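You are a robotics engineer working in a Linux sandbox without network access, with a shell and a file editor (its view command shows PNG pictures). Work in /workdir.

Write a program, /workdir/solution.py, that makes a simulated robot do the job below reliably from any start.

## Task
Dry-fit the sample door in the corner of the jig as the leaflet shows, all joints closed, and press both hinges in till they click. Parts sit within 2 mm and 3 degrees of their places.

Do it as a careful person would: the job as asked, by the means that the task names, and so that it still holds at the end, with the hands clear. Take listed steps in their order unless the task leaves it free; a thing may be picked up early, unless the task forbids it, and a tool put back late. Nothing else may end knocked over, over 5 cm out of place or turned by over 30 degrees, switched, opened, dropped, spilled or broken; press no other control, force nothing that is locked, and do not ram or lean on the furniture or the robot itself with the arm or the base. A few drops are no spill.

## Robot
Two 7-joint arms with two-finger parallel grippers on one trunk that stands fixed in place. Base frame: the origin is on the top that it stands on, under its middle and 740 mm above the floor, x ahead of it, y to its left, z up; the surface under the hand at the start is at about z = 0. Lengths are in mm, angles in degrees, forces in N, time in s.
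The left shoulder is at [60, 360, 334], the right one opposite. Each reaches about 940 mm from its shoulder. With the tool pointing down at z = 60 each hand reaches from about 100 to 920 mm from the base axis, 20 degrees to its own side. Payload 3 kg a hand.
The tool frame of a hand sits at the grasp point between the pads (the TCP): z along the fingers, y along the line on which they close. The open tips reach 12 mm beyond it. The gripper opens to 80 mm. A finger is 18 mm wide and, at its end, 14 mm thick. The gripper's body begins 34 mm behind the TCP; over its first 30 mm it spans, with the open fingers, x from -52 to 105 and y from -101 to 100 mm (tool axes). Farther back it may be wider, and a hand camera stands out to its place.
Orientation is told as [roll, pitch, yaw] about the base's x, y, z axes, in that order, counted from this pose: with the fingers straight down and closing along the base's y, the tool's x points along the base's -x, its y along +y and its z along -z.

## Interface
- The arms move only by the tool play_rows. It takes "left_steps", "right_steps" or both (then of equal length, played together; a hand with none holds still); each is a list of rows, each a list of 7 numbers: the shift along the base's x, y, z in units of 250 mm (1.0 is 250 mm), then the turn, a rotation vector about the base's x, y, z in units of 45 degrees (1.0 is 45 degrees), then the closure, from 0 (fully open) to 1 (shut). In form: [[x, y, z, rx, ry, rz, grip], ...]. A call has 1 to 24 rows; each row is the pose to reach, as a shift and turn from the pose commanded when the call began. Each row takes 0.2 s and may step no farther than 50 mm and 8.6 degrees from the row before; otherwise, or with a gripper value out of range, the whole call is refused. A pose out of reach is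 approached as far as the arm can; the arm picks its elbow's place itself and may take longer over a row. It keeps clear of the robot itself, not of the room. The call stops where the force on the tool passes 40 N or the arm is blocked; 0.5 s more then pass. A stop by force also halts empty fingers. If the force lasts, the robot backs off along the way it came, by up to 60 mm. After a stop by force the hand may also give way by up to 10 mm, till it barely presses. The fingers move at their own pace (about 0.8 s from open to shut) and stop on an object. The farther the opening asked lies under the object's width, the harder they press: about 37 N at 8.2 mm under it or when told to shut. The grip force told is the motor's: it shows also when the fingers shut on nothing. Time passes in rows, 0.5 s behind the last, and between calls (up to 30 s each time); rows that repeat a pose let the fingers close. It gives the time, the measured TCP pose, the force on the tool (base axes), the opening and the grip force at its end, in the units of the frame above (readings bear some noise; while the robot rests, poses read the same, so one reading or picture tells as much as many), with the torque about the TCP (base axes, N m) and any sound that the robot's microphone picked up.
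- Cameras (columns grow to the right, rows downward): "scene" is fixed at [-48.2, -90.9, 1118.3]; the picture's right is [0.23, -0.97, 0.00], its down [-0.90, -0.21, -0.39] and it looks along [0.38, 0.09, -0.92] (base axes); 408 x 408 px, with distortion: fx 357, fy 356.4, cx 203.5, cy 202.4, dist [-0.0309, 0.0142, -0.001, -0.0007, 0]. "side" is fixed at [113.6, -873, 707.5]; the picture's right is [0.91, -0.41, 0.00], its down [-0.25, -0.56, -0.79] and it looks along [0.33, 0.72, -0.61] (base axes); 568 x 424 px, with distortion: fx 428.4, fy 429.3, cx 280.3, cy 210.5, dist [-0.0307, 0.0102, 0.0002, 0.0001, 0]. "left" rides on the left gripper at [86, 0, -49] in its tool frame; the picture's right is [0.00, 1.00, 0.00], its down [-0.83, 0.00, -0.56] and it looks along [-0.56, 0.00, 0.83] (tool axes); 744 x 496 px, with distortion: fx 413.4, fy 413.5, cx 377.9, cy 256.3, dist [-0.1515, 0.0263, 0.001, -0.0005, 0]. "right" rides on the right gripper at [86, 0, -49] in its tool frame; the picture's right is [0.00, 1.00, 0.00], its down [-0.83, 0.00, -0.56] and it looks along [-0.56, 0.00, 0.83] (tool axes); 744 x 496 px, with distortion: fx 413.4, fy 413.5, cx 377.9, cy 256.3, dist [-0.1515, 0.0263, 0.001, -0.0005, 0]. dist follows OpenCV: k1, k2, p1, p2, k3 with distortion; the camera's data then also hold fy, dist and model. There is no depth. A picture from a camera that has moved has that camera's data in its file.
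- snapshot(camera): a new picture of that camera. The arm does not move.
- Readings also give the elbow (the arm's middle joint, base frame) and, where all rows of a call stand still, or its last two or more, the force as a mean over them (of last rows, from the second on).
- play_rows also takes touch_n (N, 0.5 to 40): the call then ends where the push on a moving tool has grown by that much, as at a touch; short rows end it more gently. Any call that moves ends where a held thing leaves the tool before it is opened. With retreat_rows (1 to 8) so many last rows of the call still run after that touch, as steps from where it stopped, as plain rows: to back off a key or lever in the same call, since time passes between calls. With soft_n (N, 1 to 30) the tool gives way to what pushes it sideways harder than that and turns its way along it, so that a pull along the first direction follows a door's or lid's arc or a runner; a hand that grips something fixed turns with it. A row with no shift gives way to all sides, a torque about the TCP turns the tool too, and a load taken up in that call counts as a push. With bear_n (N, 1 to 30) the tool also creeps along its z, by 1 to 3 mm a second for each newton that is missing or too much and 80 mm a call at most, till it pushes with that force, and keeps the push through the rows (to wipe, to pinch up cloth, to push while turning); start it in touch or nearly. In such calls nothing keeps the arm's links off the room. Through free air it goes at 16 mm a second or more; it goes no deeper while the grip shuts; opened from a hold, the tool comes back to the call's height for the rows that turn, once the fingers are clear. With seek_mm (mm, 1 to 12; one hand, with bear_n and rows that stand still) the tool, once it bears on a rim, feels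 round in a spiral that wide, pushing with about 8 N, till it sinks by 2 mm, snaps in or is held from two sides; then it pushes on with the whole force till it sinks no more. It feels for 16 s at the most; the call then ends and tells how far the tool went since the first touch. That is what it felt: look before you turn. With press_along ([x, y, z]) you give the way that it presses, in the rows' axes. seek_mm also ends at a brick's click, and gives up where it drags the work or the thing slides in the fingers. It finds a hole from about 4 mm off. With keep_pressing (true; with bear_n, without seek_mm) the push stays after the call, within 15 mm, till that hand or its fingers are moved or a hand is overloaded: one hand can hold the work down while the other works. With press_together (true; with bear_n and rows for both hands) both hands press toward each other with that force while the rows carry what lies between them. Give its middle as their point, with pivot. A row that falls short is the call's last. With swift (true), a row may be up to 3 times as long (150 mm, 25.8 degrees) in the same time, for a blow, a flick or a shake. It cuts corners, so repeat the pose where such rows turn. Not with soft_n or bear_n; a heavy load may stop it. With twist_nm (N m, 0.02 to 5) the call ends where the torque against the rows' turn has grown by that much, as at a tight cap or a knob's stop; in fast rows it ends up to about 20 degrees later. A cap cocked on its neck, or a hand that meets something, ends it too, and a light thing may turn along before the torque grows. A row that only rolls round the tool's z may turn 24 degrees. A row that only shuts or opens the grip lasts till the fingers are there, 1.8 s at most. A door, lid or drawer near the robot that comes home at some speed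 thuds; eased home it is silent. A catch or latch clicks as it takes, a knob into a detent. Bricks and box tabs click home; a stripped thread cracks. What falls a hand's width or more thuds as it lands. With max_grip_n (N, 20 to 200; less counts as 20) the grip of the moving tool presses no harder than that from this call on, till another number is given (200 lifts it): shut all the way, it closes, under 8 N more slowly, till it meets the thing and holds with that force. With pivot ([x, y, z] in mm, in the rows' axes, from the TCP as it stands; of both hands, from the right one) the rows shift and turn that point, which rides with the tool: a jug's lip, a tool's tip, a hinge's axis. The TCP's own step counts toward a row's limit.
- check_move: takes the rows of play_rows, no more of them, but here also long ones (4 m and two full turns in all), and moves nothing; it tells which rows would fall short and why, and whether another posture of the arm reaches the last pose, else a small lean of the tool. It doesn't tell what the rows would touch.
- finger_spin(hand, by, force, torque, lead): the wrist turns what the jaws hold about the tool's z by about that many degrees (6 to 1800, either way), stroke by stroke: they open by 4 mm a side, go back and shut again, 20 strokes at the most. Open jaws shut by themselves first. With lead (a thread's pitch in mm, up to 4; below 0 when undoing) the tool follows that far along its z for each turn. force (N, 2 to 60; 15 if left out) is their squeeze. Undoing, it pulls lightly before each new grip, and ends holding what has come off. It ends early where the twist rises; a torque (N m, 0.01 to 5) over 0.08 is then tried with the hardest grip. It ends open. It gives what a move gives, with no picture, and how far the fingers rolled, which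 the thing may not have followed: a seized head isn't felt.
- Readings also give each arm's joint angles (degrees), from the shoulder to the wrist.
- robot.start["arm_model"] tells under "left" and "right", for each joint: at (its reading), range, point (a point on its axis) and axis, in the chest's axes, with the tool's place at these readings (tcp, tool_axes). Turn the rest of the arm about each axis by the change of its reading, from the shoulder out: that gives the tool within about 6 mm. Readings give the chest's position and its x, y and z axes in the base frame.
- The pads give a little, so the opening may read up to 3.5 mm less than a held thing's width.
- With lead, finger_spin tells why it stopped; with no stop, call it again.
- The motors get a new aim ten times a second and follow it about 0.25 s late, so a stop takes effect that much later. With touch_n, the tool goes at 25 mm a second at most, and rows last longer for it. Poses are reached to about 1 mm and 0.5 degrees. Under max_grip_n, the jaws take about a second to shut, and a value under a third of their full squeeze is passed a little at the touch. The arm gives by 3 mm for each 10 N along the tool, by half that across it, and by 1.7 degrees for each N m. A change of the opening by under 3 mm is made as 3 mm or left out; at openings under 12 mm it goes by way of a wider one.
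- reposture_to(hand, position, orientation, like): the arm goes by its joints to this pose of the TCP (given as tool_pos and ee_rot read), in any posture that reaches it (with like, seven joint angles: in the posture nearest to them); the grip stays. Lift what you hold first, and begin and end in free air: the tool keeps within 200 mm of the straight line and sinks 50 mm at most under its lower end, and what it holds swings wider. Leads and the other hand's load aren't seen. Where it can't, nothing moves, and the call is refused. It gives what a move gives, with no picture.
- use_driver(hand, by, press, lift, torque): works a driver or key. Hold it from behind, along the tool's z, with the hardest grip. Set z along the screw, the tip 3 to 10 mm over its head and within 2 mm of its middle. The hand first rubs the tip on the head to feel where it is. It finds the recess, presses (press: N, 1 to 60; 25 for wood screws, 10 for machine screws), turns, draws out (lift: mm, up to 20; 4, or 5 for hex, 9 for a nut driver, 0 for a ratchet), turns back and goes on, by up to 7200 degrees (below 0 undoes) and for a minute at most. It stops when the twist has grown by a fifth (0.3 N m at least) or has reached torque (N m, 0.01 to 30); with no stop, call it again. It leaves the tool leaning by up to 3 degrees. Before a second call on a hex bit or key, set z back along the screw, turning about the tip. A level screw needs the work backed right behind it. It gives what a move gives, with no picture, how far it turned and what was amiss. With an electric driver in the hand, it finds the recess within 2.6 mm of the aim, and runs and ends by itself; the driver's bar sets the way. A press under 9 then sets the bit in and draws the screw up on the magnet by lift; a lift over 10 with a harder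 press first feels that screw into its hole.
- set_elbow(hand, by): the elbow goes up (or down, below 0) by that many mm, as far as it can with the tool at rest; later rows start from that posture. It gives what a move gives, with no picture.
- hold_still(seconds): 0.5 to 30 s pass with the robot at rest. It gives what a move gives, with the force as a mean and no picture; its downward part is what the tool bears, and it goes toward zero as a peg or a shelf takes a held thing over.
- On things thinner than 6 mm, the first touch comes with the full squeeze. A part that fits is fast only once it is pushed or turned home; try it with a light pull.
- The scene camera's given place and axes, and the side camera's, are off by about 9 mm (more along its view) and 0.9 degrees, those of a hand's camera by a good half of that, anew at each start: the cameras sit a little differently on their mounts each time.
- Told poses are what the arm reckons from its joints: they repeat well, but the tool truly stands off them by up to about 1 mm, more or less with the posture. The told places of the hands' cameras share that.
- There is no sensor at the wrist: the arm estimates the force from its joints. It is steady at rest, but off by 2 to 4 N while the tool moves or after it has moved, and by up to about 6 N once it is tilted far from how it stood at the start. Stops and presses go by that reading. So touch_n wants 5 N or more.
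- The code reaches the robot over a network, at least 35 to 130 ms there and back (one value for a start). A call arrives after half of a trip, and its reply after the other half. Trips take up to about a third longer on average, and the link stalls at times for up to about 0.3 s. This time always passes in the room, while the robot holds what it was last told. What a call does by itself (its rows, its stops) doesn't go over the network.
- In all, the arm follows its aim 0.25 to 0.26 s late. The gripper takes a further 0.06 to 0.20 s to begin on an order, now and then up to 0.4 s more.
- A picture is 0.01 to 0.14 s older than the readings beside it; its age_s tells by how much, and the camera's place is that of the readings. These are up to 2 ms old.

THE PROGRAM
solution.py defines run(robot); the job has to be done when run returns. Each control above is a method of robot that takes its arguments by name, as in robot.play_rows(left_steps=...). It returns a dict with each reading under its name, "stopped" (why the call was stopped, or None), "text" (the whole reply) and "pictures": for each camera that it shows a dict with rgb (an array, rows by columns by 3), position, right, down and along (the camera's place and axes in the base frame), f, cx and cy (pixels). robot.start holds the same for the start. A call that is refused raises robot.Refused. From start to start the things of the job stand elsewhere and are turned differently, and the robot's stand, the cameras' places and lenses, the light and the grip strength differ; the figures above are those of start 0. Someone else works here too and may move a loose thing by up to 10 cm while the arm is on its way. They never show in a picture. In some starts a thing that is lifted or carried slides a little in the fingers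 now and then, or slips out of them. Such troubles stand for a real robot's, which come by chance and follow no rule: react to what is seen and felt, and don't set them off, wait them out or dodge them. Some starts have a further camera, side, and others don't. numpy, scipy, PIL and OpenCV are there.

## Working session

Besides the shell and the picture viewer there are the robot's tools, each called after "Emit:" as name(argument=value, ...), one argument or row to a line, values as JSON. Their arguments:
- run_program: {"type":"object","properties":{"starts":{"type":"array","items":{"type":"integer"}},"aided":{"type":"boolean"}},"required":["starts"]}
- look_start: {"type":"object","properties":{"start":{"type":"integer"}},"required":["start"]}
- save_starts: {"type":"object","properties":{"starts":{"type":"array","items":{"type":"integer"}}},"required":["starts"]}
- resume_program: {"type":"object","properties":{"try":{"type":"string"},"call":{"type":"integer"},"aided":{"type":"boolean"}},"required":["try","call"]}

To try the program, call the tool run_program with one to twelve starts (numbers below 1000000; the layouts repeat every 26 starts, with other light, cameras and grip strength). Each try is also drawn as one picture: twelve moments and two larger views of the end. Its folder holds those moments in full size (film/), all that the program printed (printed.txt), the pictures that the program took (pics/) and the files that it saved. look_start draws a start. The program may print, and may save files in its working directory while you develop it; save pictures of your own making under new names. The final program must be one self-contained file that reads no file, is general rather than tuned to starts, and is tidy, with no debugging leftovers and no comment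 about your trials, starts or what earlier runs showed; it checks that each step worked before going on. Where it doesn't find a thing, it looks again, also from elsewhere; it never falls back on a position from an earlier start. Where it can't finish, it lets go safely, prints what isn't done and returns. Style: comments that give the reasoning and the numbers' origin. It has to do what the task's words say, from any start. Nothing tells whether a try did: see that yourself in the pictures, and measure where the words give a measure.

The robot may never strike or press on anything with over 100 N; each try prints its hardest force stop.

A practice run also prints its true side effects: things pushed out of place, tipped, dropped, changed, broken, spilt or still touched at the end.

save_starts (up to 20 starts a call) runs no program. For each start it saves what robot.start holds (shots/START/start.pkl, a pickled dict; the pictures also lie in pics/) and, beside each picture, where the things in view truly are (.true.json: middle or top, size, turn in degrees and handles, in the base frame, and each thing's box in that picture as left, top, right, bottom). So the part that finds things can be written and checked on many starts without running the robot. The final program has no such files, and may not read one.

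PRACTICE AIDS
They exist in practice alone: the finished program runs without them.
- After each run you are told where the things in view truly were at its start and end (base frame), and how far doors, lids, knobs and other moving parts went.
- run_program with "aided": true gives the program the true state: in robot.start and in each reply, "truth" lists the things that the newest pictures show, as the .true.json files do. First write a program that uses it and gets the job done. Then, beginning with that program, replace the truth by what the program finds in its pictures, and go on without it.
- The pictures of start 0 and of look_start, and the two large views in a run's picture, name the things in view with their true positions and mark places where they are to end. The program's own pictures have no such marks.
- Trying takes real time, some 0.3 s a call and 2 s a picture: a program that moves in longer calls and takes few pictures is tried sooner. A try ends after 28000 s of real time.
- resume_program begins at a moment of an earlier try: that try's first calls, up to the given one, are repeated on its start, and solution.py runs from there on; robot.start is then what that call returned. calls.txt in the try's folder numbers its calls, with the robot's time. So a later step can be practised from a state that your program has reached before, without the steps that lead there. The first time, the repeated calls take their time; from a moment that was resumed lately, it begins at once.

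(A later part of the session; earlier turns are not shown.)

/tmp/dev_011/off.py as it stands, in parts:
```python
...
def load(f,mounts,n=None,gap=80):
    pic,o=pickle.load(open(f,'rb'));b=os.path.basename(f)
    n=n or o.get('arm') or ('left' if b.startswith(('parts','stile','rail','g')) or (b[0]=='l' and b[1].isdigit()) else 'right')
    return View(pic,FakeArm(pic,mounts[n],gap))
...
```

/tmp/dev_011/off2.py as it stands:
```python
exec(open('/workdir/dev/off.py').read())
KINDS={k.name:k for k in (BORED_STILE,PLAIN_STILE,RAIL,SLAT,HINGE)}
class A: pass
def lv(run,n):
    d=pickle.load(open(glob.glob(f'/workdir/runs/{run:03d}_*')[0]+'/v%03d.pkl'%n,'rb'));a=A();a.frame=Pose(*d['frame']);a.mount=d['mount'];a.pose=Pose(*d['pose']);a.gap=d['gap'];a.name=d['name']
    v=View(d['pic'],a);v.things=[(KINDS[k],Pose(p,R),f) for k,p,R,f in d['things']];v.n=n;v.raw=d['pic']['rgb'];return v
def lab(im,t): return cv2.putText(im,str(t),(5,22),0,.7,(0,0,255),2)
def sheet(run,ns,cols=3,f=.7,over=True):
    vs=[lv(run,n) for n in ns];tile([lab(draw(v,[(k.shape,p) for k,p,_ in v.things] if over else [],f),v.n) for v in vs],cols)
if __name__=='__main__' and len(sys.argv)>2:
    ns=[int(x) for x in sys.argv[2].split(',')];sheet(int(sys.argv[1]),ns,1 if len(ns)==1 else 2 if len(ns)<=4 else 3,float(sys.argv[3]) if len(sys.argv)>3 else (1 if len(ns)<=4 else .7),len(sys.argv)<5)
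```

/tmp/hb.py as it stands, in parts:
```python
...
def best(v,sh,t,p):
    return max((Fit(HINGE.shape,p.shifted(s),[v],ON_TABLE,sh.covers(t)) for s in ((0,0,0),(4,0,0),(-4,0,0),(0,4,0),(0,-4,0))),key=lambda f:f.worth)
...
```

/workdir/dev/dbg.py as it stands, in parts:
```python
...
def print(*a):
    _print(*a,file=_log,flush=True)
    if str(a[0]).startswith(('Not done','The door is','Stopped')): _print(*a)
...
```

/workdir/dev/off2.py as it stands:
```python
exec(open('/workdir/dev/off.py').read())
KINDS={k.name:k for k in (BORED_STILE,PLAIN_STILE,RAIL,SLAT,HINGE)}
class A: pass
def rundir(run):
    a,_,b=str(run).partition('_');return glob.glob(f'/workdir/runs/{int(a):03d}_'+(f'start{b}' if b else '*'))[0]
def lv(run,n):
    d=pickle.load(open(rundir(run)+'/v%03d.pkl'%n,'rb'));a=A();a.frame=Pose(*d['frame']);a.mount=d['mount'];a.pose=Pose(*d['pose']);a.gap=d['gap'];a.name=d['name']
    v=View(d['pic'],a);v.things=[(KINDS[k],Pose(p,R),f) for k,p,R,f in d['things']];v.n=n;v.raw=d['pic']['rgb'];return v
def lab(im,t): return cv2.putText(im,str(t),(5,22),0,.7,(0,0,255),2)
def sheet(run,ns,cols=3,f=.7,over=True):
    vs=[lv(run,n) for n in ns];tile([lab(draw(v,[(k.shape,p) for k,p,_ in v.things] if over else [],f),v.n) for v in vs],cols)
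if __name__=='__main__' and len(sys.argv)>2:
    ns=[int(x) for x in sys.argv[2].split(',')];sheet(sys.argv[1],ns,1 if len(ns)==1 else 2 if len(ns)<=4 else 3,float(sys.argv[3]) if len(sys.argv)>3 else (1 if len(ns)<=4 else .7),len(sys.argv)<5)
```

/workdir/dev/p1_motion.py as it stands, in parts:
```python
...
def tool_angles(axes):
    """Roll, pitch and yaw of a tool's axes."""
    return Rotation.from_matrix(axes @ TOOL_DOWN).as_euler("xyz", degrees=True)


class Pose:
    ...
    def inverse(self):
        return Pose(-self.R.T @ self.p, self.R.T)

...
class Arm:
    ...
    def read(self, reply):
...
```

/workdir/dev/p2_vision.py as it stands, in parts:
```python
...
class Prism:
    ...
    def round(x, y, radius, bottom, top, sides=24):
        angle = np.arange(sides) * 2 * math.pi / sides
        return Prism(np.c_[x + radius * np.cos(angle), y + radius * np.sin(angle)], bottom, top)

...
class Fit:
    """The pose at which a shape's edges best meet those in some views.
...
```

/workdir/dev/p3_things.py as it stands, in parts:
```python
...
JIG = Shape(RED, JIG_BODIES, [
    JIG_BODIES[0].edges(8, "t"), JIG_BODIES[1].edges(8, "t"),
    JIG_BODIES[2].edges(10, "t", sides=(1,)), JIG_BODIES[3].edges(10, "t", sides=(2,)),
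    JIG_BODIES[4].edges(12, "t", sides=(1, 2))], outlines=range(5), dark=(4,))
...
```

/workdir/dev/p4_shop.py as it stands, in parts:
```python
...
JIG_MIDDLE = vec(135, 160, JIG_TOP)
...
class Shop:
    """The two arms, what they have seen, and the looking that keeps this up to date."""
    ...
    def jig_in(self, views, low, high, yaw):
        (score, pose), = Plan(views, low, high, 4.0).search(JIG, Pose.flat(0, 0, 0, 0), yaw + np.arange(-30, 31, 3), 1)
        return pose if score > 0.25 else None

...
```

View /tmp/l.png

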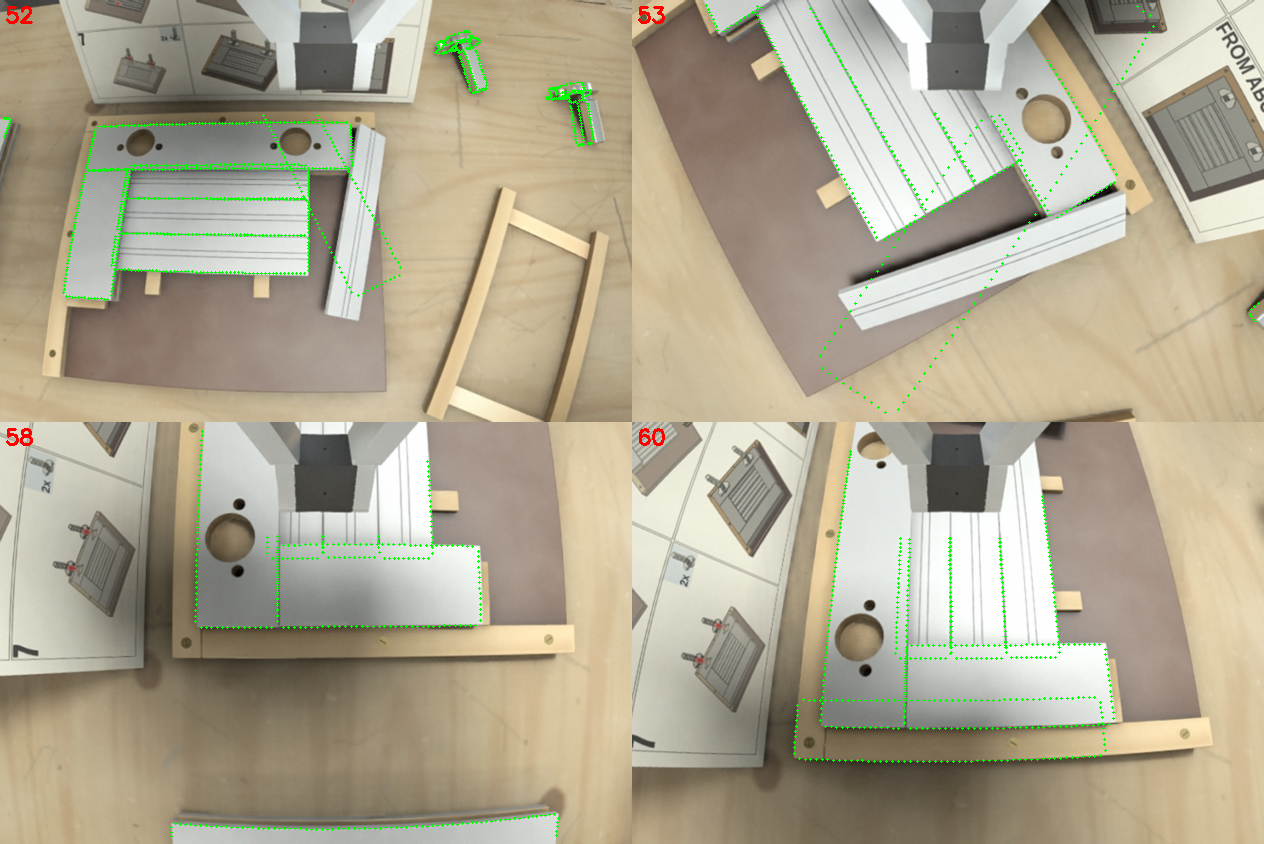

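```bash
cd /workdir; grep -n "" runs/032_start141/log.txt | grep -v "fit \|best \|TEXT" | sed -n '/plain stile offset \[-\?0\./,$p' | head -24 | cut -c1-200; echo; grep -n "" runs/032_start145/log.txt | grep -B6 -A6 "limit at" | cut -c1-200 | head -30
```

```text
85:t736 plain stile offset [-0.2, 0.67, 0.0] yaw 0.10  t0.0
86:t738 REVIEW (-0.5 -0.0 0.1) (0.0 0.4 0.0) (0.0 0.0 0.0) (0.0 0.0 0.0) (0.0 0.0 0.0) (0.0 0.0 0.0) (-0.0 0.8 -0.1) (-0.3 0.5 0.0)
88:t743 hinge [-45.9 650.7  -2.4] y83.3 t108.6
89: > stage
92:  move r t758 aim [-47.7 630.7  14.8] d [-0.1 -0.4  0. ] F [0.1 1.5 1.9] gap 38.8 J [9, 29, -7, 136, 40, 16, 55] stopped in row 5 (right hand): the force on the tool changed by as much as  
93:  TROUBLE the fingers met something on their way down
96:t765 hinge [-42.4 654.1  -6.2] y87.2 t111.2
97:t769 REVIEW (-0.3 0.5 -0.1) (-0.0 0.0 -0.1) (0.0 0.0 0.0) (0.0 0.0 0.0) (0.0 0.0 0.0) (0.0 0.0 0.0) (-0.0 0.6 -0.1) (0.3 -0.1 -0.2)
100:t772 hinge [-42.8 657.4  11.9] y84.2 t110.3
101: > stage
104:  move r t786 aim [  6.3 651.   15.5] d [-0.3  0.5  0. ] F [1.  1.2 3. ] gap 69.2 J [11, 33, -8, 126, -17, 54, -19] stopped in row 5 (right hand): the force on the tool changed by as much as  
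105:  TROUBLE the fingers met something on their way down
108:t790 hinge [-52.  652.8   0.7] y85.8 t107.7
109:t793 REVIEW (-0.2 -0.1 0.1) (-0.0 -0.1 0.1) (0.0 0.0 0.0) (0.0 0.0 0.0) (0.0 0.0 0.0) (0.0 0.0 0.0) (0.0 0.1 0.0) (0.1 0.1 0.1)
112: > search
113:t811 hinge [-43.3 654.3  17.5] y85.4 t107.5
114: > stage
115:  gap0 r t821 aim [-49.9 626.3  17. ] d [ 0.4  0.1 -0.6] F [0.7 2.4 0.2] gap 11.8 J [16, 30, -14, 133, -32, 24, -51]  
116:  move r t823 aim [-49.7 626.5 109.4] d [0. 0. 0.] F [0.4 2.2 1.8] gap 0.0 J [15, 16, -12, 136, -30, 35, -57] stopped in row 8 (right hand): the held thing left the tool; the commanded  
118:  TROUBLE the right hand was stopped near [-50. 627. 109.]: stopped in row 8 (right hand): the held thing left the tool; the commanded pose is now the measured one
121: > search
132:t911 hinge [ 89.9 572.2  38.6] y-8.4 t117.8
133:t919 REVIEW (-0.5 0.4 0.0) (-0.0 0.2 -0.0) (0.0 0.0 0.0) (0.0 0.0 0.0) (0.0 0.0 0.0) (0.0 0.0 0.0) (-0.0 0.7 -0.0) (-0.2 0.3 -0.0)
136: > search

55:t509 REVIEW (-0.6 0.1 0.0) (-0.4 -0.1 -0.1) (-0.0 0.8 0.2) (-0.0 -0.4 -0.1) (0.0 1.2 -0.1) (-1.0 1.6 0.1)
56: groove rail [ 286.6 -299.8   19. ] y-175.4 t0.0 True
57:t520 second rail offset [158.09, -576.31, -12.0] yaw -175.39  t0.0
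58: > lay
59:  OTHER POSTURE l [-7, -1, -10, 161, -26, 35, -9] [-24, -1, 8, 161, -26, 35, -10]
60:  glide cost 39.4
61:  TROUBLE the left arm was stopped: stopped (left hand): the force on the tool passed its limit at 50 N (the readings are from after the stop); the commanded pose is now the measured one
62:  move l t545 aim [ 209.5 -203.3   65.1] d [-3.8 -1.7  0. ] F [-3.8 -8.2 -1. ] gap 64.5 J [25, 18, -48, 158, -148, -21, -43] stopped in row 17 (left hand): the force on the tool changed by as much 
63:  best measure [57] [ 219.  -220.9   59.3] y-160.2 t1.9 moved [ -1.3 -18.6   0. ] s0.14 w0.00 k0.84
64:  fit measure [57] [ 225.3 -225.    54.4] y-160.3 t2.6 moved [ 6.2 -4.1 -4.9] s0.48 w0.06 k2.15 
65: > search
66:  best measure [59] [ 239.1 -238.8   19. ] y20.7 t0.0 moved [-1. -5.  0.] s0.52 w0.00 k0.39
67:  best measure [60] [ 289.3 -228.    33.4] y-156.1 t23.5 moved [50.9  8.7  0. ] s0.75 w1.00 k63.25
```

```bash
cd /workdir; grep -n "" runs/032_start142/log.txt | grep -v "fit \|best \|TEXT\|OTHER P\|groove\|found" | grep -A70 -m1 "TROUBLE" | cut -c1-140
```

```text
26:  TROUBLE the grip missed
29: > search
30:  TROUBLE no arm reaches there
31:  side not seen -1
33:t250 first rail offset [-329.54, -181.55, -12.0] yaw 73.35  t0.0
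35:t254 REVIEW (0.7 0.2 0.4)
36:  TROUBLE no arm reaches there
37:  side not seen -1
39:t262 first rail offset [-330.35, -180.55, -12.0] yaw 73.34  t0.0
40: > lay
41:  TROUBLE no arm reaches there
42: > drag
43:  move l t275 aim [-193.7 -124.7   31.2] d [-0.4 -0.1  0. ] F [ 1.6 -0.  -0.1] gap 0.0 J [6, 42, 1, 105, -2, 33, -9] stopped in row 12 (l
44:  dragged to [-117.5 -201.6   19. ] y-106.7 t0.0 l t279 aim [-107.  -174.7   61.2] d [ 0.8 -0.2 -0.2] F [ 1.3  0.4 -1.9] gap 0.0 J [1, 27
45:  TROUBLE the rail had to be dragged out first
47:t296 first rail offset [-244.26, -230.31, -12.0] yaw 72.88  t0.0
48:t303 REVIEW (1.1 0.3 0.5)
49:t308 first rail offset [-243.66, -230.48, -12.0] yaw 72.92  t0.0
50: > lay
51:t341 first rail offset [22.23, 11.47, 0.0] yaw 0.33  t0.0
52: > slide [0. 0.]
53:t367 first rail offset [-0.21, 0.15, 0.0] yaw -0.07  t0.0
55:t369 REVIEW (-0.5 0.2 0.0) (-0.4 -0.2 0.0)
57:t376 slat 1 offset [-11.05, 334.8, -6.6] yaw -2.45  t0.0
58: > lay
60:t415 slat 1 offset [26.91, -0.66, 0.0] yaw 0.86  t0.0
61: > push 0 [0. 0.]
62:t427 slat 1 offset [-0.6, 0.15, 0.0] yaw 0.12  t0.0
63:t433 REVIEW (0.2 0.5 0.4) (-0.1 0.6 0.5) (-0.3 -0.3 0.8)
65:t442 slat 2 offset [18.79, 328.25, -6.6] yaw -1.19  t0.0
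66: > lay
69:  TROUBLE the slat is not where it was
70:t467 slat 2 offset [18.63, 328.8, -6.6] yaw -1.11  t0.0
72:t473 REVIEW (0.0 0.4 0.5) (0.2 0.4 0.5) (-0.4 -0.3 0.9)
74:t480 slat 2 offset [18.66, 328.23, -6.6] yaw -1.19  t0.0
75: > lay
78:  TROUBLE the slat is not where it was
79:t508 slat 2 offset [18.38, 328.26, -6.6] yaw -1.28  t0.0
80:t516 REVIEW (-0.4 0.2 0.0) (-0.3 -0.1 0.1) (-0.4 -0.1 0.4)
81:t523 slat 2 offset [19.42, 331.0, -6.6] yaw -0.94  t0.0
82: > lay
85:  TROUBLE the slat is not where it was
86:t550 slat 2 offset [18.92, 330.45, -6.6] yaw -0.97  t0.0
87:t556 REVIEW (0.1 0.0 0.6) (0.4 0.4 0.6) (-0.3 -0.7 1.0)
88:t561 slat 2 offset [18.68, 328.63, -6.6] yaw -1.17  t0.0
89: > lay
92:  TROUBLE the slat is not where it was
93:t589 slat 2 offset [18.67, 328.44, -6.6] yaw -1.22  t0.0
95: > search
114:  TROUBLE a bored stile is nowhere to be seen
115:t662 slat 2 offset [16.13, 328.85, -6.6] yaw -1.30  t0.0
117:t668 REVIEW (0.0 0.4 0.5) (0.0 0.5 0.5) (-0.4 -0.3 0.8)
118:t674 slat 2 offset [18.9, 328.19, -6.6] yaw -1.27  t0.0
119: > lay
122:  TROUBLE the slat is not where it was
123:t698 slat 2 offset [18.62, 327.58, -6.6] yaw -1.27  t0.0
124:t701 REVIEW (-0.8 0.5 -0.8) (-0.8 -0.8 -0.4) (-1.0 0.5 -0.0)
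125:t706 slat 2 offset [18.84, 330.36, -6.6] yaw -0.98  t0.0
126: > lay
129:  TROUBLE the slat is not where it was
130:t740 slat 2 offset [18.62, 329.65, -6.6] yaw -1.06  t0.0
131:t748 REVIEW (0.1 0.4 0.5) (0.2 0.5 0.5) (-0.3 -0.4 0.9)
132:t754 slat 2 offset [16.22, 329.09, -6.6] yaw -1.19  t0.0
133: > lay
134:t789 slat 2 offset [23.69, -1.81, 0.0] yaw 1.10  t0.0
135: > push 0 [0. 0.]
136: > search
139:t812 slat 2 offset [-2.55, 2.63, -6.6] yaw 0.35  t0.0
140: > lay
141:  TROUBLE no arm reaches there
142: > drag
```

```bash
cd /workdir; head -3 runs/032_start142/log.txt | cut -c1-170; sed -n '64,69p;76,77p;94,98p;135,150p' runs/032_start142/log.txt | cut -c1-150
```

```text
  fit calibrate [1, 2, 3, 4, 5, 6, 7] [9.9 0.6 0. ] y0.1 t0.0 moved [-0.2  0.2  0. ] s0.98 w0.95 k0.13 [3.04, 0.18, -4.77, -0.26, 0.61, -0.08]
  fit calibrate [8, 9, 10, 11, 12, 13, 14] [15. -4.  0.] y2.0 t0.0 moved [ 0.1 -0.   0. ] s0.88 w0.78 k0.16 [-7.69, 3.48, -1.92, 0.99, 1.45, -1.68]
  fit find_leaflet [15] [-58.1 164.6   0. ] y90.1 t63.0 moved [-2.1  0.6  0. ] s0.55 w0.17 k1.33 
  OTHER POSTURE r [18, 1, 2, 140, -7, 58, -36] [42, 1, -22, 140, -6, 58, -36]
t442 slat 2 offset [18.79, 328.25, -6.6] yaw -1.19  t0.0
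 > lay
  best measure [53] [134.6 479.8  18. ] y89.0 t0.0 moved [ 7.  -0.8  0. ] s0.50 w0.00 k1.34
  fit measure [53] [135.3 467.6  31.1] y89.1 t2.5 moved [  0.7 -12.2  13.1] s0.55 w0.09 k3.31 
  TROUBLE the slat is not where it was
  best measure [57] [134.6 480.1  18. ] y89.0 t0.0 moved [ 7.1 -0.6  0. ] s0.51 w0.00 k1.33
  fit measure [57] [134.9 457.8  28.5] y88.8 t2.7 moved [  0.3 -22.3  10.5] s0.55 w0.12 k2.67 
  fit anchor [67] [-0.5  1.   0. ] y-0.2 t0.0 moved [-0.5  1.   0. ] s0.27 w0.00 k0.83 
 > search
  best measure [69] [ 31.5 161.1  31. ] y90.4 t0.0 moved [4.2 0.1 0. ] s0.65 w0.00 k63.25
  fit measure [69] [ 35.1 161.1  45.2] y90.9 t4.8 moved [ 3.6  0.1 14.2] s0.74 w0.00 k63.25 
  best measure [68, 69] [ 27.3 161.   31. ] y89.9 t0.0 moved [-0.  0.  0.] s0.81 w0.50 k1.40
 > push 0 [0. 0.]
 > search
  OTHER POSTURE r [-12, 2, 39, 113, 12, 94, 23] [8, 1, 19, 114, 12, 94, 22]
  best measure [93] [106.2 155.   18. ] y90.3 t0.0 moved [-7.   3.8  0. ] s1.00 w1.00 k0.70
t812 slat 2 offset [-2.55, 2.63, -6.6] yaw 0.35  t0.0
 > lay
  TROUBLE no arm reaches there
 > drag
  move r t818 aim [106.2 155.   36.5] d [-0.2 -0.   0. ] F [ 0.8  1.4 -1. ] gap 0.0 J [45, 26, 2, 136, -3, 18, 47] stopped in row 6 (right hand): the 
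  move r t820 aim [106.6 154.   36.4] d [0. 0. 0.] F [ 0.7  0.6 -0.6] gap 0.0 J [45, 26, 2, 136, -3, 18, 48] stopped in row 2 (right hand): the force 
   TEXT stopped in row 2 (right hand): the force on the tool passed its limit at 40 N (the readings are from after the stop); the commanded pose is no
  dragged to [106.6 154.   18. ] y90.3 t0.0 r t821 aim [106.6 154.   70.4] d [ 0.   0.7 -0.4] F [1.8 1.5 1.1] gap 0.0 J [45, 20, 2, 138, -3, 22, 47]  
  TROUBLE the slat had to be dragged out first
  best measure [94] [108.9 156.   18. ] y89.9 t0.0 moved [2.3 2.  0. ] s0.74 w0.00 k0.71
t824 slat 2 offset [-0.26, 1.18, -0.8] yaw -0.15  t0.1
t830 REVIEW (0.4 -0.6 0.8) (1.0 0.2 0.8) (0.0 -1.2 0.3)
```

```bash
cd /workdir; grep -h "fit calibrate" runs/0{16,20,22,30,32}_*/log.txt | grep -o "s[01]\.[0-9]* w[01]\.[0-9]*" | sort | uniq -c | sort -k2 | head -8; cat dev/off.py | head -30; cat > /tmp/cal.py <<'E'
import sys
args=sys.argv[1:];sys.argv=sys.argv[:1]
exec(open('/workdir/dev/off2.py').read())
run=args[0];ns=range(int(args[1]),int(args[1])+7)
vs=[lv(run,n) for n in ns];m=np.zeros(6)
for v in vs: v.mount=m
sh=Shop.__new__(Shop)
jig=sh.jig_in(vs[:1],(-130,-130),(400,450),0);print(jig.p,jig.yaw)
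wide=(24,14,8,4,2,2);pose=jig
for k in range(1,8):
    f=Fit(JIG,pose,vs[:k],reaches=wide,mount=m);pose=f.pose;print(k,pose.p.round(1),round(pose.yaw,2),m.round(2),'%.2f %.2f'%(f.share,f.worst))
for _ in range(3):
    f=Fit(JIG,pose,vs,reaches=wide,mount=m);pose=f.pose;print('again',pose.p.round(1),round(pose.yaw,2),m.round(2),'%.2f %.2f'%(f.share,f.worst))
m[:]=0
f=Fit(JIG,jig,vs,reaches=wide,mount=m);pose=f.pose;print('fresh',pose.p.round(1),round(pose.yaw,2),m.round(2),'%.2f %.2f'%(f.share,f.worst))
E
python3 /tmp/cal.py 32_142 8
```

```text
      1 s0.84 w0.62
      1 s0.85 w0.77
      1 s0.85 w0.85
      1 s0.87 w0.85
      1 s0.88 w0.70
      1 s0.88 w0.74
      1 s0.88 w0.77
      1 s0.88 w0.78
import sys,pickle,glob,json,os,time
exec(''.join(open(n).read() for n in sorted(glob.glob('/workdir/dev/p[0-9]_*.py'))))
np.set_printoptions(suppress=True,precision=2,linewidth=160)
class FakeArm:
    def __init__(s,pic,mount,gap=80):
        s.frame=Pose.flat(0,0,0,0);s.mount=mount
        u,_,vt=np.linalg.svd(np.c_[pic['right'],pic['down'],pic['along']])
        cam=Pose(pic['position'],u@vt);seat=Pose(CAMERA_AT,np.c_[(0,1,0),(-.827,0,-.562),(-.562,0,.827)])
        s.pose=cam*seat.inverse();s.gap=gap
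def load(f,mounts,n=None,gap=80):
    pic,o=pickle.load(open(f,'rb'));b=os.path.basename(f)
    n=n or o.get('arm') or ('left' if b.startswith(('parts','stile','rail','g')) or (b[0]=='l' and b[1].isdigit()) else 'right')
    return View(pic,FakeArm(pic,mounts[n],gap))
def draw(v,items,f=2,crop=None,covers=()):
    im=cv2.resize(np.clip(255*(v.rgb/255)**.8,0,255).astype(np.uint8),None,fx=f,fy=f,interpolation=cv2.INTER_CUBIC);allp=[]
    for shape,pose in items:
        k=shape.samples(pose,v,covers);px=v.project(pose(shape.points[k]));allp+=list(px)
        for x,y in px: cv2.circle(im,(int((x+.5)*f),int((y+.5)*f)),1,(0,255,0),-1)
    if crop:
        c=(np.mean(allp,0)*f).astype(int) if allp else (0,0);im=np.pad(im,((crop,crop),(crop,crop),(0,0)))[c[1]:c[1]+2*crop,c[0]:c[0]+2*crop]
    return np.ascontiguousarray(im[::-1,::-1,::-1])
def tile(ims,cols,out='/tmp/l.png'):
    ims=list(ims)+[ims[0]*0]*(-len(ims)%cols);cv2.imwrite(out,np.vstack([np.hstack(ims[i:i+cols]) for i in range(0,len(ims),cols)]))
[6. 2. 0.] 0.0
1 [ 7.3 -0.2  0. ] -0.24 [-1.21  0.91 -0.99  0.48  0.49  0.26] 1.00 1.00
2 [14.2 -3.7  0. ] 1.86 [-6.13  3.02 -1.3   0.95  1.2  -1.66] 1.00 1.00
3 [19.6 -8.2  0. ] 3.51 [-11.07   3.28  -1.62   1.03   2.18  -3.01] 1.00 0.99
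4 [15.2 -4.2  0. ] 2.08 [-7.79  4.04 -1.86  1.1   1.47 -1.68] 0.89 0.76
5 [15.  -4.1  0. ] 2.04 [-7.76  3.98 -1.82  1.09  1.46 -1.63] 0.88 0.79
6 [14.8 -4.   0. ] 2.0 [-7.71  3.79 -1.83  1.05  1.45 -1.62] 0.90 0.82
7 [15. -4.  0.] 2.02 [-7.69  3.48 -1.92  0.99  1.45 -1.68] 0.88 0.78
again [15. -4.  0.] 2.02 [-7.69  3.48 -1.92  0.99  1.45 -1.68] 0.88 0.78
again [15. -4.  0.] 2.02 [-7.69  3.48 -1.92  0.99  1.45 -1.68] 0.88 0.78
again [15. -4.  0.] 2.02 [-7.69  3.48 -1.92  0.99  1.45 -1.68] 0.88 0.78
fresh [15. -4.  0.] 2.01 [-7.68  3.48 -1.92  0.99  1.45 -1.68] 0.88 0.78
```

```bash
cd /workdir; cat >> /tmp/cal.py <<'E'
print('leave one out')
for k in range(7):
    m[:]=0;f=Fit(JIG,jig,vs[:k]+vs[k+1:],reaches=wide,mount=m);print(k,f.pose.p.round(1),round(f.pose.yaw,2),m.round(2),'%.2f %.2f'%(f.share,f.worst))
    if k==0 or f.share>best[0]: best=f.share,f.pose,m.copy()
m[:]=best[2]
for v in vs:
    f=Fit(JIG,best[1],[v],(20,20,20,0,0,5),reaches=wide);print(v.n,(f.pose.p-best[1].p).round(1),round(f.pose.yaw-best[1].yaw,2),'%.2f'%f.share,v.arm.pose.p.round(),tool_angles(v.arm.pose.R).round(),pickle.load(open(rundir(run)+'/v%03d.pkl'%v.n,'rb'))['pic'].get('age_s'))
E
python3 /tmp/cal.py 32_142 8 | tail -15; grep -n "s0.8" runs/0{16,20,22,30,32}_*/log.txt | grep "fit calibrate" | cut -c1-190
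```

```text
leave one out
0 [8.8 0.9 0. ] -0.15 [-2.78  3.27 -1.92  0.97  0.23  0.15] 0.92 0.85
1 [14.8 -3.9  0. ] 1.99 [-7.8   2.97 -1.95  0.87  1.45 -1.65] 0.86 0.77
2 [14.8 -3.8  0. ] 1.93 [-7.35  3.42 -1.93  1.    1.39 -1.64] 0.91 0.89
3 [15.3 -4.5  0. ] 2.17 [-8.03  3.49 -1.66  0.99  1.52 -1.83] 0.95 0.93
4 [15.1 -4.1  0. ] 2.06 [-7.63  3.46 -1.96  0.99  1.45 -1.74] 0.88 0.76
5 [15.2 -4.2  0. ] 2.06 [-7.84  3.57 -1.93  1.02  1.48 -1.71] 0.84 0.74
6 [14.8 -4.   0. ] 1.99 [-7.7   3.78 -1.83  1.05  1.45 -1.62] 0.90 0.82
8 [-0.2  0.   0.3] -0.01 1.00 [163. 155. 269.] [  0.  16. 180.] 0.1
9 [0.2 0.1 0.2] -0.05 1.00 [121. 122. 153.] [-0.  0. 60.] 0.082
10 [-0.2 -0.6  0.3] -0.01 1.00 [162. 122. 153.] [  0.  -0. 115.] 0.076
11 [ 6.7  0.2 -0.1] 0.2 0.93 [180. 300. 153.] [  0.   0. 180.] 0.081
12 [-4.8 -0.6  0.3] 0.12 1.00 [193.  21. 153.] [   0.    0. -180.] 0.094
13 [ 0.   0.1 -0.4] -0.01 1.00 [162. 200. 153.] [   0.   -0. -115.] 0.097
14 [-0.1  0.2 -0.7] -0.22 0.90 [123. 198. 153.] [ -0.  -0. -60.] 0.092
runs/016_start57/log.txt:2:  fit calibrate [8, 9, 10, 11, 12, 13, 14] [11.8 -5.8  0. ] y0.6 t0.0 moved [ 0.6 -0.4  0. ] s0.87 w0.85 k0.16 [-1.93, -0.88, 1.04, 0.22, 0.14, -0.05]
runs/016_start59/log.txt:2:  fit calibrate [8, 9, 10, 11, 12, 13, 14] [ 2.5 10.6  0. ] y-0.7 t0.0 moved [-0.8  0.4  0. ] s0.88 w0.77 k0.16 [6.15, 3.01, 5.17, -0.09, -0.9, 0.57]
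runs/020_start66/log.txt:2:  fit calibrate [8, 9, 10, 11, 12, 13, 14] [16.3 -7.2  0. ] y-0.2 t0.0 moved [-0.2  0.   0. ] s0.85 w0.77 k0.15 [0.88, 2.47, -6.35, 0.05, -0.49, -0.07]
runs/022_start112/log.txt:2:  fit calibrate [8, 9, 10, 11, 12, 13, 14] [ 0.5 -4.1  0. ] y-0.0 t0.0 moved [-0.  0.  0.] s0.85 w0.85 k0.15 [-0.2, 0.47, -0.95, 0.05, -0.59, -0.17]
runs/022_start114/log.txt:2:  fit calibrate [8, 9, 10, 11, 12, 13, 14] [-11.7   3.9   0. ] y-0.3 t0.0 moved [-0.3  0.2  0. ] s0.88 w0.70 k0.17 [4.63, 0.75, -5.44, 0.32, 0.3, -0.3]
runs/022_start119/log.txt:4:  fit calibrate [8, 9, 10, 11, 12, 13, 14] [7.6 9.9 0. ] y0.1 t0.0 moved [-0.2  0.1  0. ] s0.88 w0.74 k0.16 [1.82, -8.35, 6.65, 0.31, 0.29, 0.21]
runs/030_start138/log.txt:2:  fit calibrate [8, 9, 10, 11, 12, 13, 14] [-3.6  5.1  0. ] y-0.0 t0.0 moved [-0. -0.  0.] s0.84 w0.62 k0.14 [-0.91, -2.02, 3.27, 0.26, 0.38, 0.01]
runs/032_start142/log.txt:2:  fit calibrate [8, 9, 10, 11, 12, 13, 14] [15. -4.  0.] y2.0 t0.0 moved [ 0.1 -0.   0. ] s0.88 w0.78 k0.16 [-7.69, 3.48, -1.92, 0.99, 1.45, -1.68]
```

```bash
cd /workdir; cat > /tmp/cal2.py <<'E'
import sys
args=sys.argv[1:];sys.argv=sys.argv[:1]
exec(open('/workdir/dev/off2.py').read())
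wide=(24,14,8,4,2,2)
for run in args:
    out=[]
    try: allv=[lv(run,n) for n in range(1,15)]
    except Exception: continue
    if [v.arm.name for v in allv]!=['left']*7+['right']*7 or np.abs(allv[13].arm.frame.p-allv[0].arm.frame.p).max()>0: continue
    sh=Shop.__new__(Shop);jigs=[]
    for order in ((0,1,2,3,4,5,6),(0,3,4,2,1,5,6)):
        res=[]
        for a,vs in enumerate((allv[:7],allv[7:])):
            m=np.zeros(6)
            for v in vs: v.mount=m
            if len(jigs)<2: jigs.append(sh.jig_in(vs[:1],(-130,-130),(400,450),0))
            pose=jigs[a]
            for k in range(1,8):
                f=Fit(JIG,pose,[vs[i] for i in order[:k]],reaches=wide,mount=m);pose=f.pose
            res.append(f)
        d=res[0].pose.inverse()*res[1].pose
        out.append('s%.2f %.2f d %4.1f %4.1f y%5.2f'%(res[0].share,res[1].share,*(d(JIG_MIDDLE)-JIG_MIDDLE)[:2],d.yaw))
    print(run,' | '.join(out),flush=True)
E
ls -d runs/0{16,22,30,32}_* | sed 's/runs\/0//;s/start//' | OMP_NUM_THREADS=1 xargs -P2 -n24 python3 /tmp/cal2.py
```

```text
30_128 s1.00 0.99 d  0.2 -0.2 y-0.10 | s1.00 0.99 d  0.2 -0.2 y-0.10
16_52 s0.98 0.99 d -0.4  0.4 y-0.04 | s0.98 0.99 d -0.4  0.4 y-0.04
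30_129 s0.99 0.95 d -0.3  0.6 y-0.09 | s0.99 0.95 d -0.3  0.6 y-0.09
16_53 s1.00 0.97 d  0.4  0.1 y-0.12 | s1.00 0.97 d  0.4  0.1 y-0.12
30_130 s0.99 0.99 d -0.6  0.6 y 0.04 | s0.99 0.99 d -0.6  0.6 y 0.04
16_54 s0.98 0.92 d  0.7  0.9 y-0.33 | s0.98 0.92 d  0.7  0.9 y-0.33
30_131 s0.99 0.96 d -0.5  0.1 y-0.01 | s0.99 0.96 d -0.5  0.1 y-0.01
16_55 s0.94 0.92 d  0.0 -0.0 y 0.18 | s0.94 0.92 d  0.0 -0.0 y 0.18
30_132 s0.99 0.95 d -0.9 -0.4 y 0.07 | s0.99 0.95 d -0.9 -0.4 y 0.07
16_56 s1.00 0.95 d  0.2 -0.4 y-0.10 | s1.00 0.95 d  0.2 -0.4 y-0.10
30_133 s1.00 0.97 d  0.4  0.2 y-0.40 | s1.00 0.97 d  0.4  0.2 y-0.40
16_57 s0.98 0.87 d  0.6 -0.6 y 0.64 | s0.98 0.87 d  0.6 -0.6 y 0.64
30_134 s0.98 0.91 d  0.8 -0.1 y-0.47 | s0.98 0.91 d  0.8 -0.1 y-0.47
16_58 s0.98 0.95 d  0.5  0.3 y-0.39 | s0.98 0.95 d  0.5  0.3 y-0.39
30_135 s0.99 0.99 d  0.7 -0.5 y 0.08 | s0.99 0.99 d  0.7 -0.5 y 0.08
16_59 s0.99 0.88 d -0.6  0.5 y-0.92 | s0.99 0.88 d -0.6  0.5 y-0.92
30_136 s0.99 0.97 d -0.4  0.8 y-0.54 | s0.99 0.97 d -0.4  0.8 y-0.54
16_60 s0.98 0.97 d  0.0 -0.1 y-0.23 | s0.98 0.97 d  0.0 -0.1 y-0.23
30_137 s0.99 0.90 d  0.6 -0.3 y-0.05 | s0.99 0.90 d  0.6 -0.3 y-0.05
16_61 s0.96 0.98 d  0.2 -0.4 y 0.05 | s0.96 0.98 d  0.2 -0.4 y 0.05
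30_138 s0.96 0.84 d -0.4  0.1 y-0.39 | s0.96 0.84 d -0.4  0.1 y-0.39
16_62 s0.96 0.95 d  0.9 -0.5 y-1.14 | s0.96 0.95 d  0.9 -0.5 y-1.14
32_140 s0.99 0.95 d  0.2 -0.4 y-0.02 | s0.99 0.95 d  0.2 -0.4 y-0.02
16_63 s1.00 0.98 d  0.4  0.3 y-0.13 | s1.00 0.98 d  0.4  0.3 y-0.13
32_141 s0.97 0.94 d -0.7  0.1 y-0.05 | s0.97 0.94 d -0.7  0.1 y-0.05
22_108 s0.99 0.97 d -0.1 -0.1 y-0.19 | s0.99 0.97 d -0.1 -0.1 y-0.19
32_142 s0.98 0.88 d -0.3 -0.3 y 1.89 | s0.98 0.88 d -0.3 -0.3 y 1.89
22_112 s0.99 0.85 d  0.6 -0.8 y-0.07 | s0.99 0.85 d  0.6 -0.8 y-0.07
32_143 s0.98 0.96 d -0.8  0.1 y 0.08 | s0.98 0.96 d -0.8  0.1 y 0.08
22_114 s0.91 0.88 d -0.2  0.7 y-0.64 | s0.91 0.88 d -0.2  0.7 y-0.64
32_144 s0.99 0.95 d  0.1  0.5 y 0.04 | s0.99 0.95 d  0.1  0.5 y 0.04
22_115 s0.98 0.97 d  0.6  0.1 y-0.42 | s0.98 0.97 d  0.6  0.1 y-0.42
32_145 s0.95 0.98 d  0.3  0.0 y-0.33 | s0.95 0.98 d  0.3  0.0 y-0.33
22_116 s0.99 0.93 d -0.2  1.0 y-0.38 | s0.99 0.93 d -0.2  1.0 y-0.38
32_146 s0.99 0.95 d  0.1  0.5 y-0.09 | s0.99 0.95 d  0.1  0.5 y-0.09
22_117 s0.99 0.97 d -1.0  0.2 y-0.16 | s0.99 0.97 d -1.0  0.2 y-0.16
32_147 s0.97 0.93 d -0.6 -0.5 y-0.05 | s0.97 0.93 d -0.6 -0.5 y-0.05
22_119 s0.95 0.88 d  0.2 -0.1 y-0.19 | s0.95 0.88 d  0.2 -0.1 y-0.19
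32_148 s0.90 0.98 d  0.4 -0.1 y-0.38 | s0.90 0.98 d  0.4 -0.1 y-0.38
22_120 s0.98 0.97 d -0.4 -0.0 y-0.19 | s0.98 0.97 d -0.4 -0.0 y-0.19
32_149 s0.94 0.94 d -1.8 -0.6 y 1.69 | s0.94 0.94 d -1.8 -0.6 y 1.69
22_121 s1.00 0.97 d -0.3 -0.3 y-0.00 | s1.00 0.97 d -0.3 -0.3 y-0.00
32_151 s1.00 0.95 d -0.3  0.5 y-0.17 | s1.00 0.95 d -0.3  0.5 y-0.17
22_123 s0.99 0.95 d -0.4 -0.6 y 0.08 | s0.99 0.95 d -0.4 -0.6 y 0.08
22_126 s0.96 0.91 d -0.3  0.3 y-0.80 | s0.96 0.91 d -0.3  0.3 y-0.80
```

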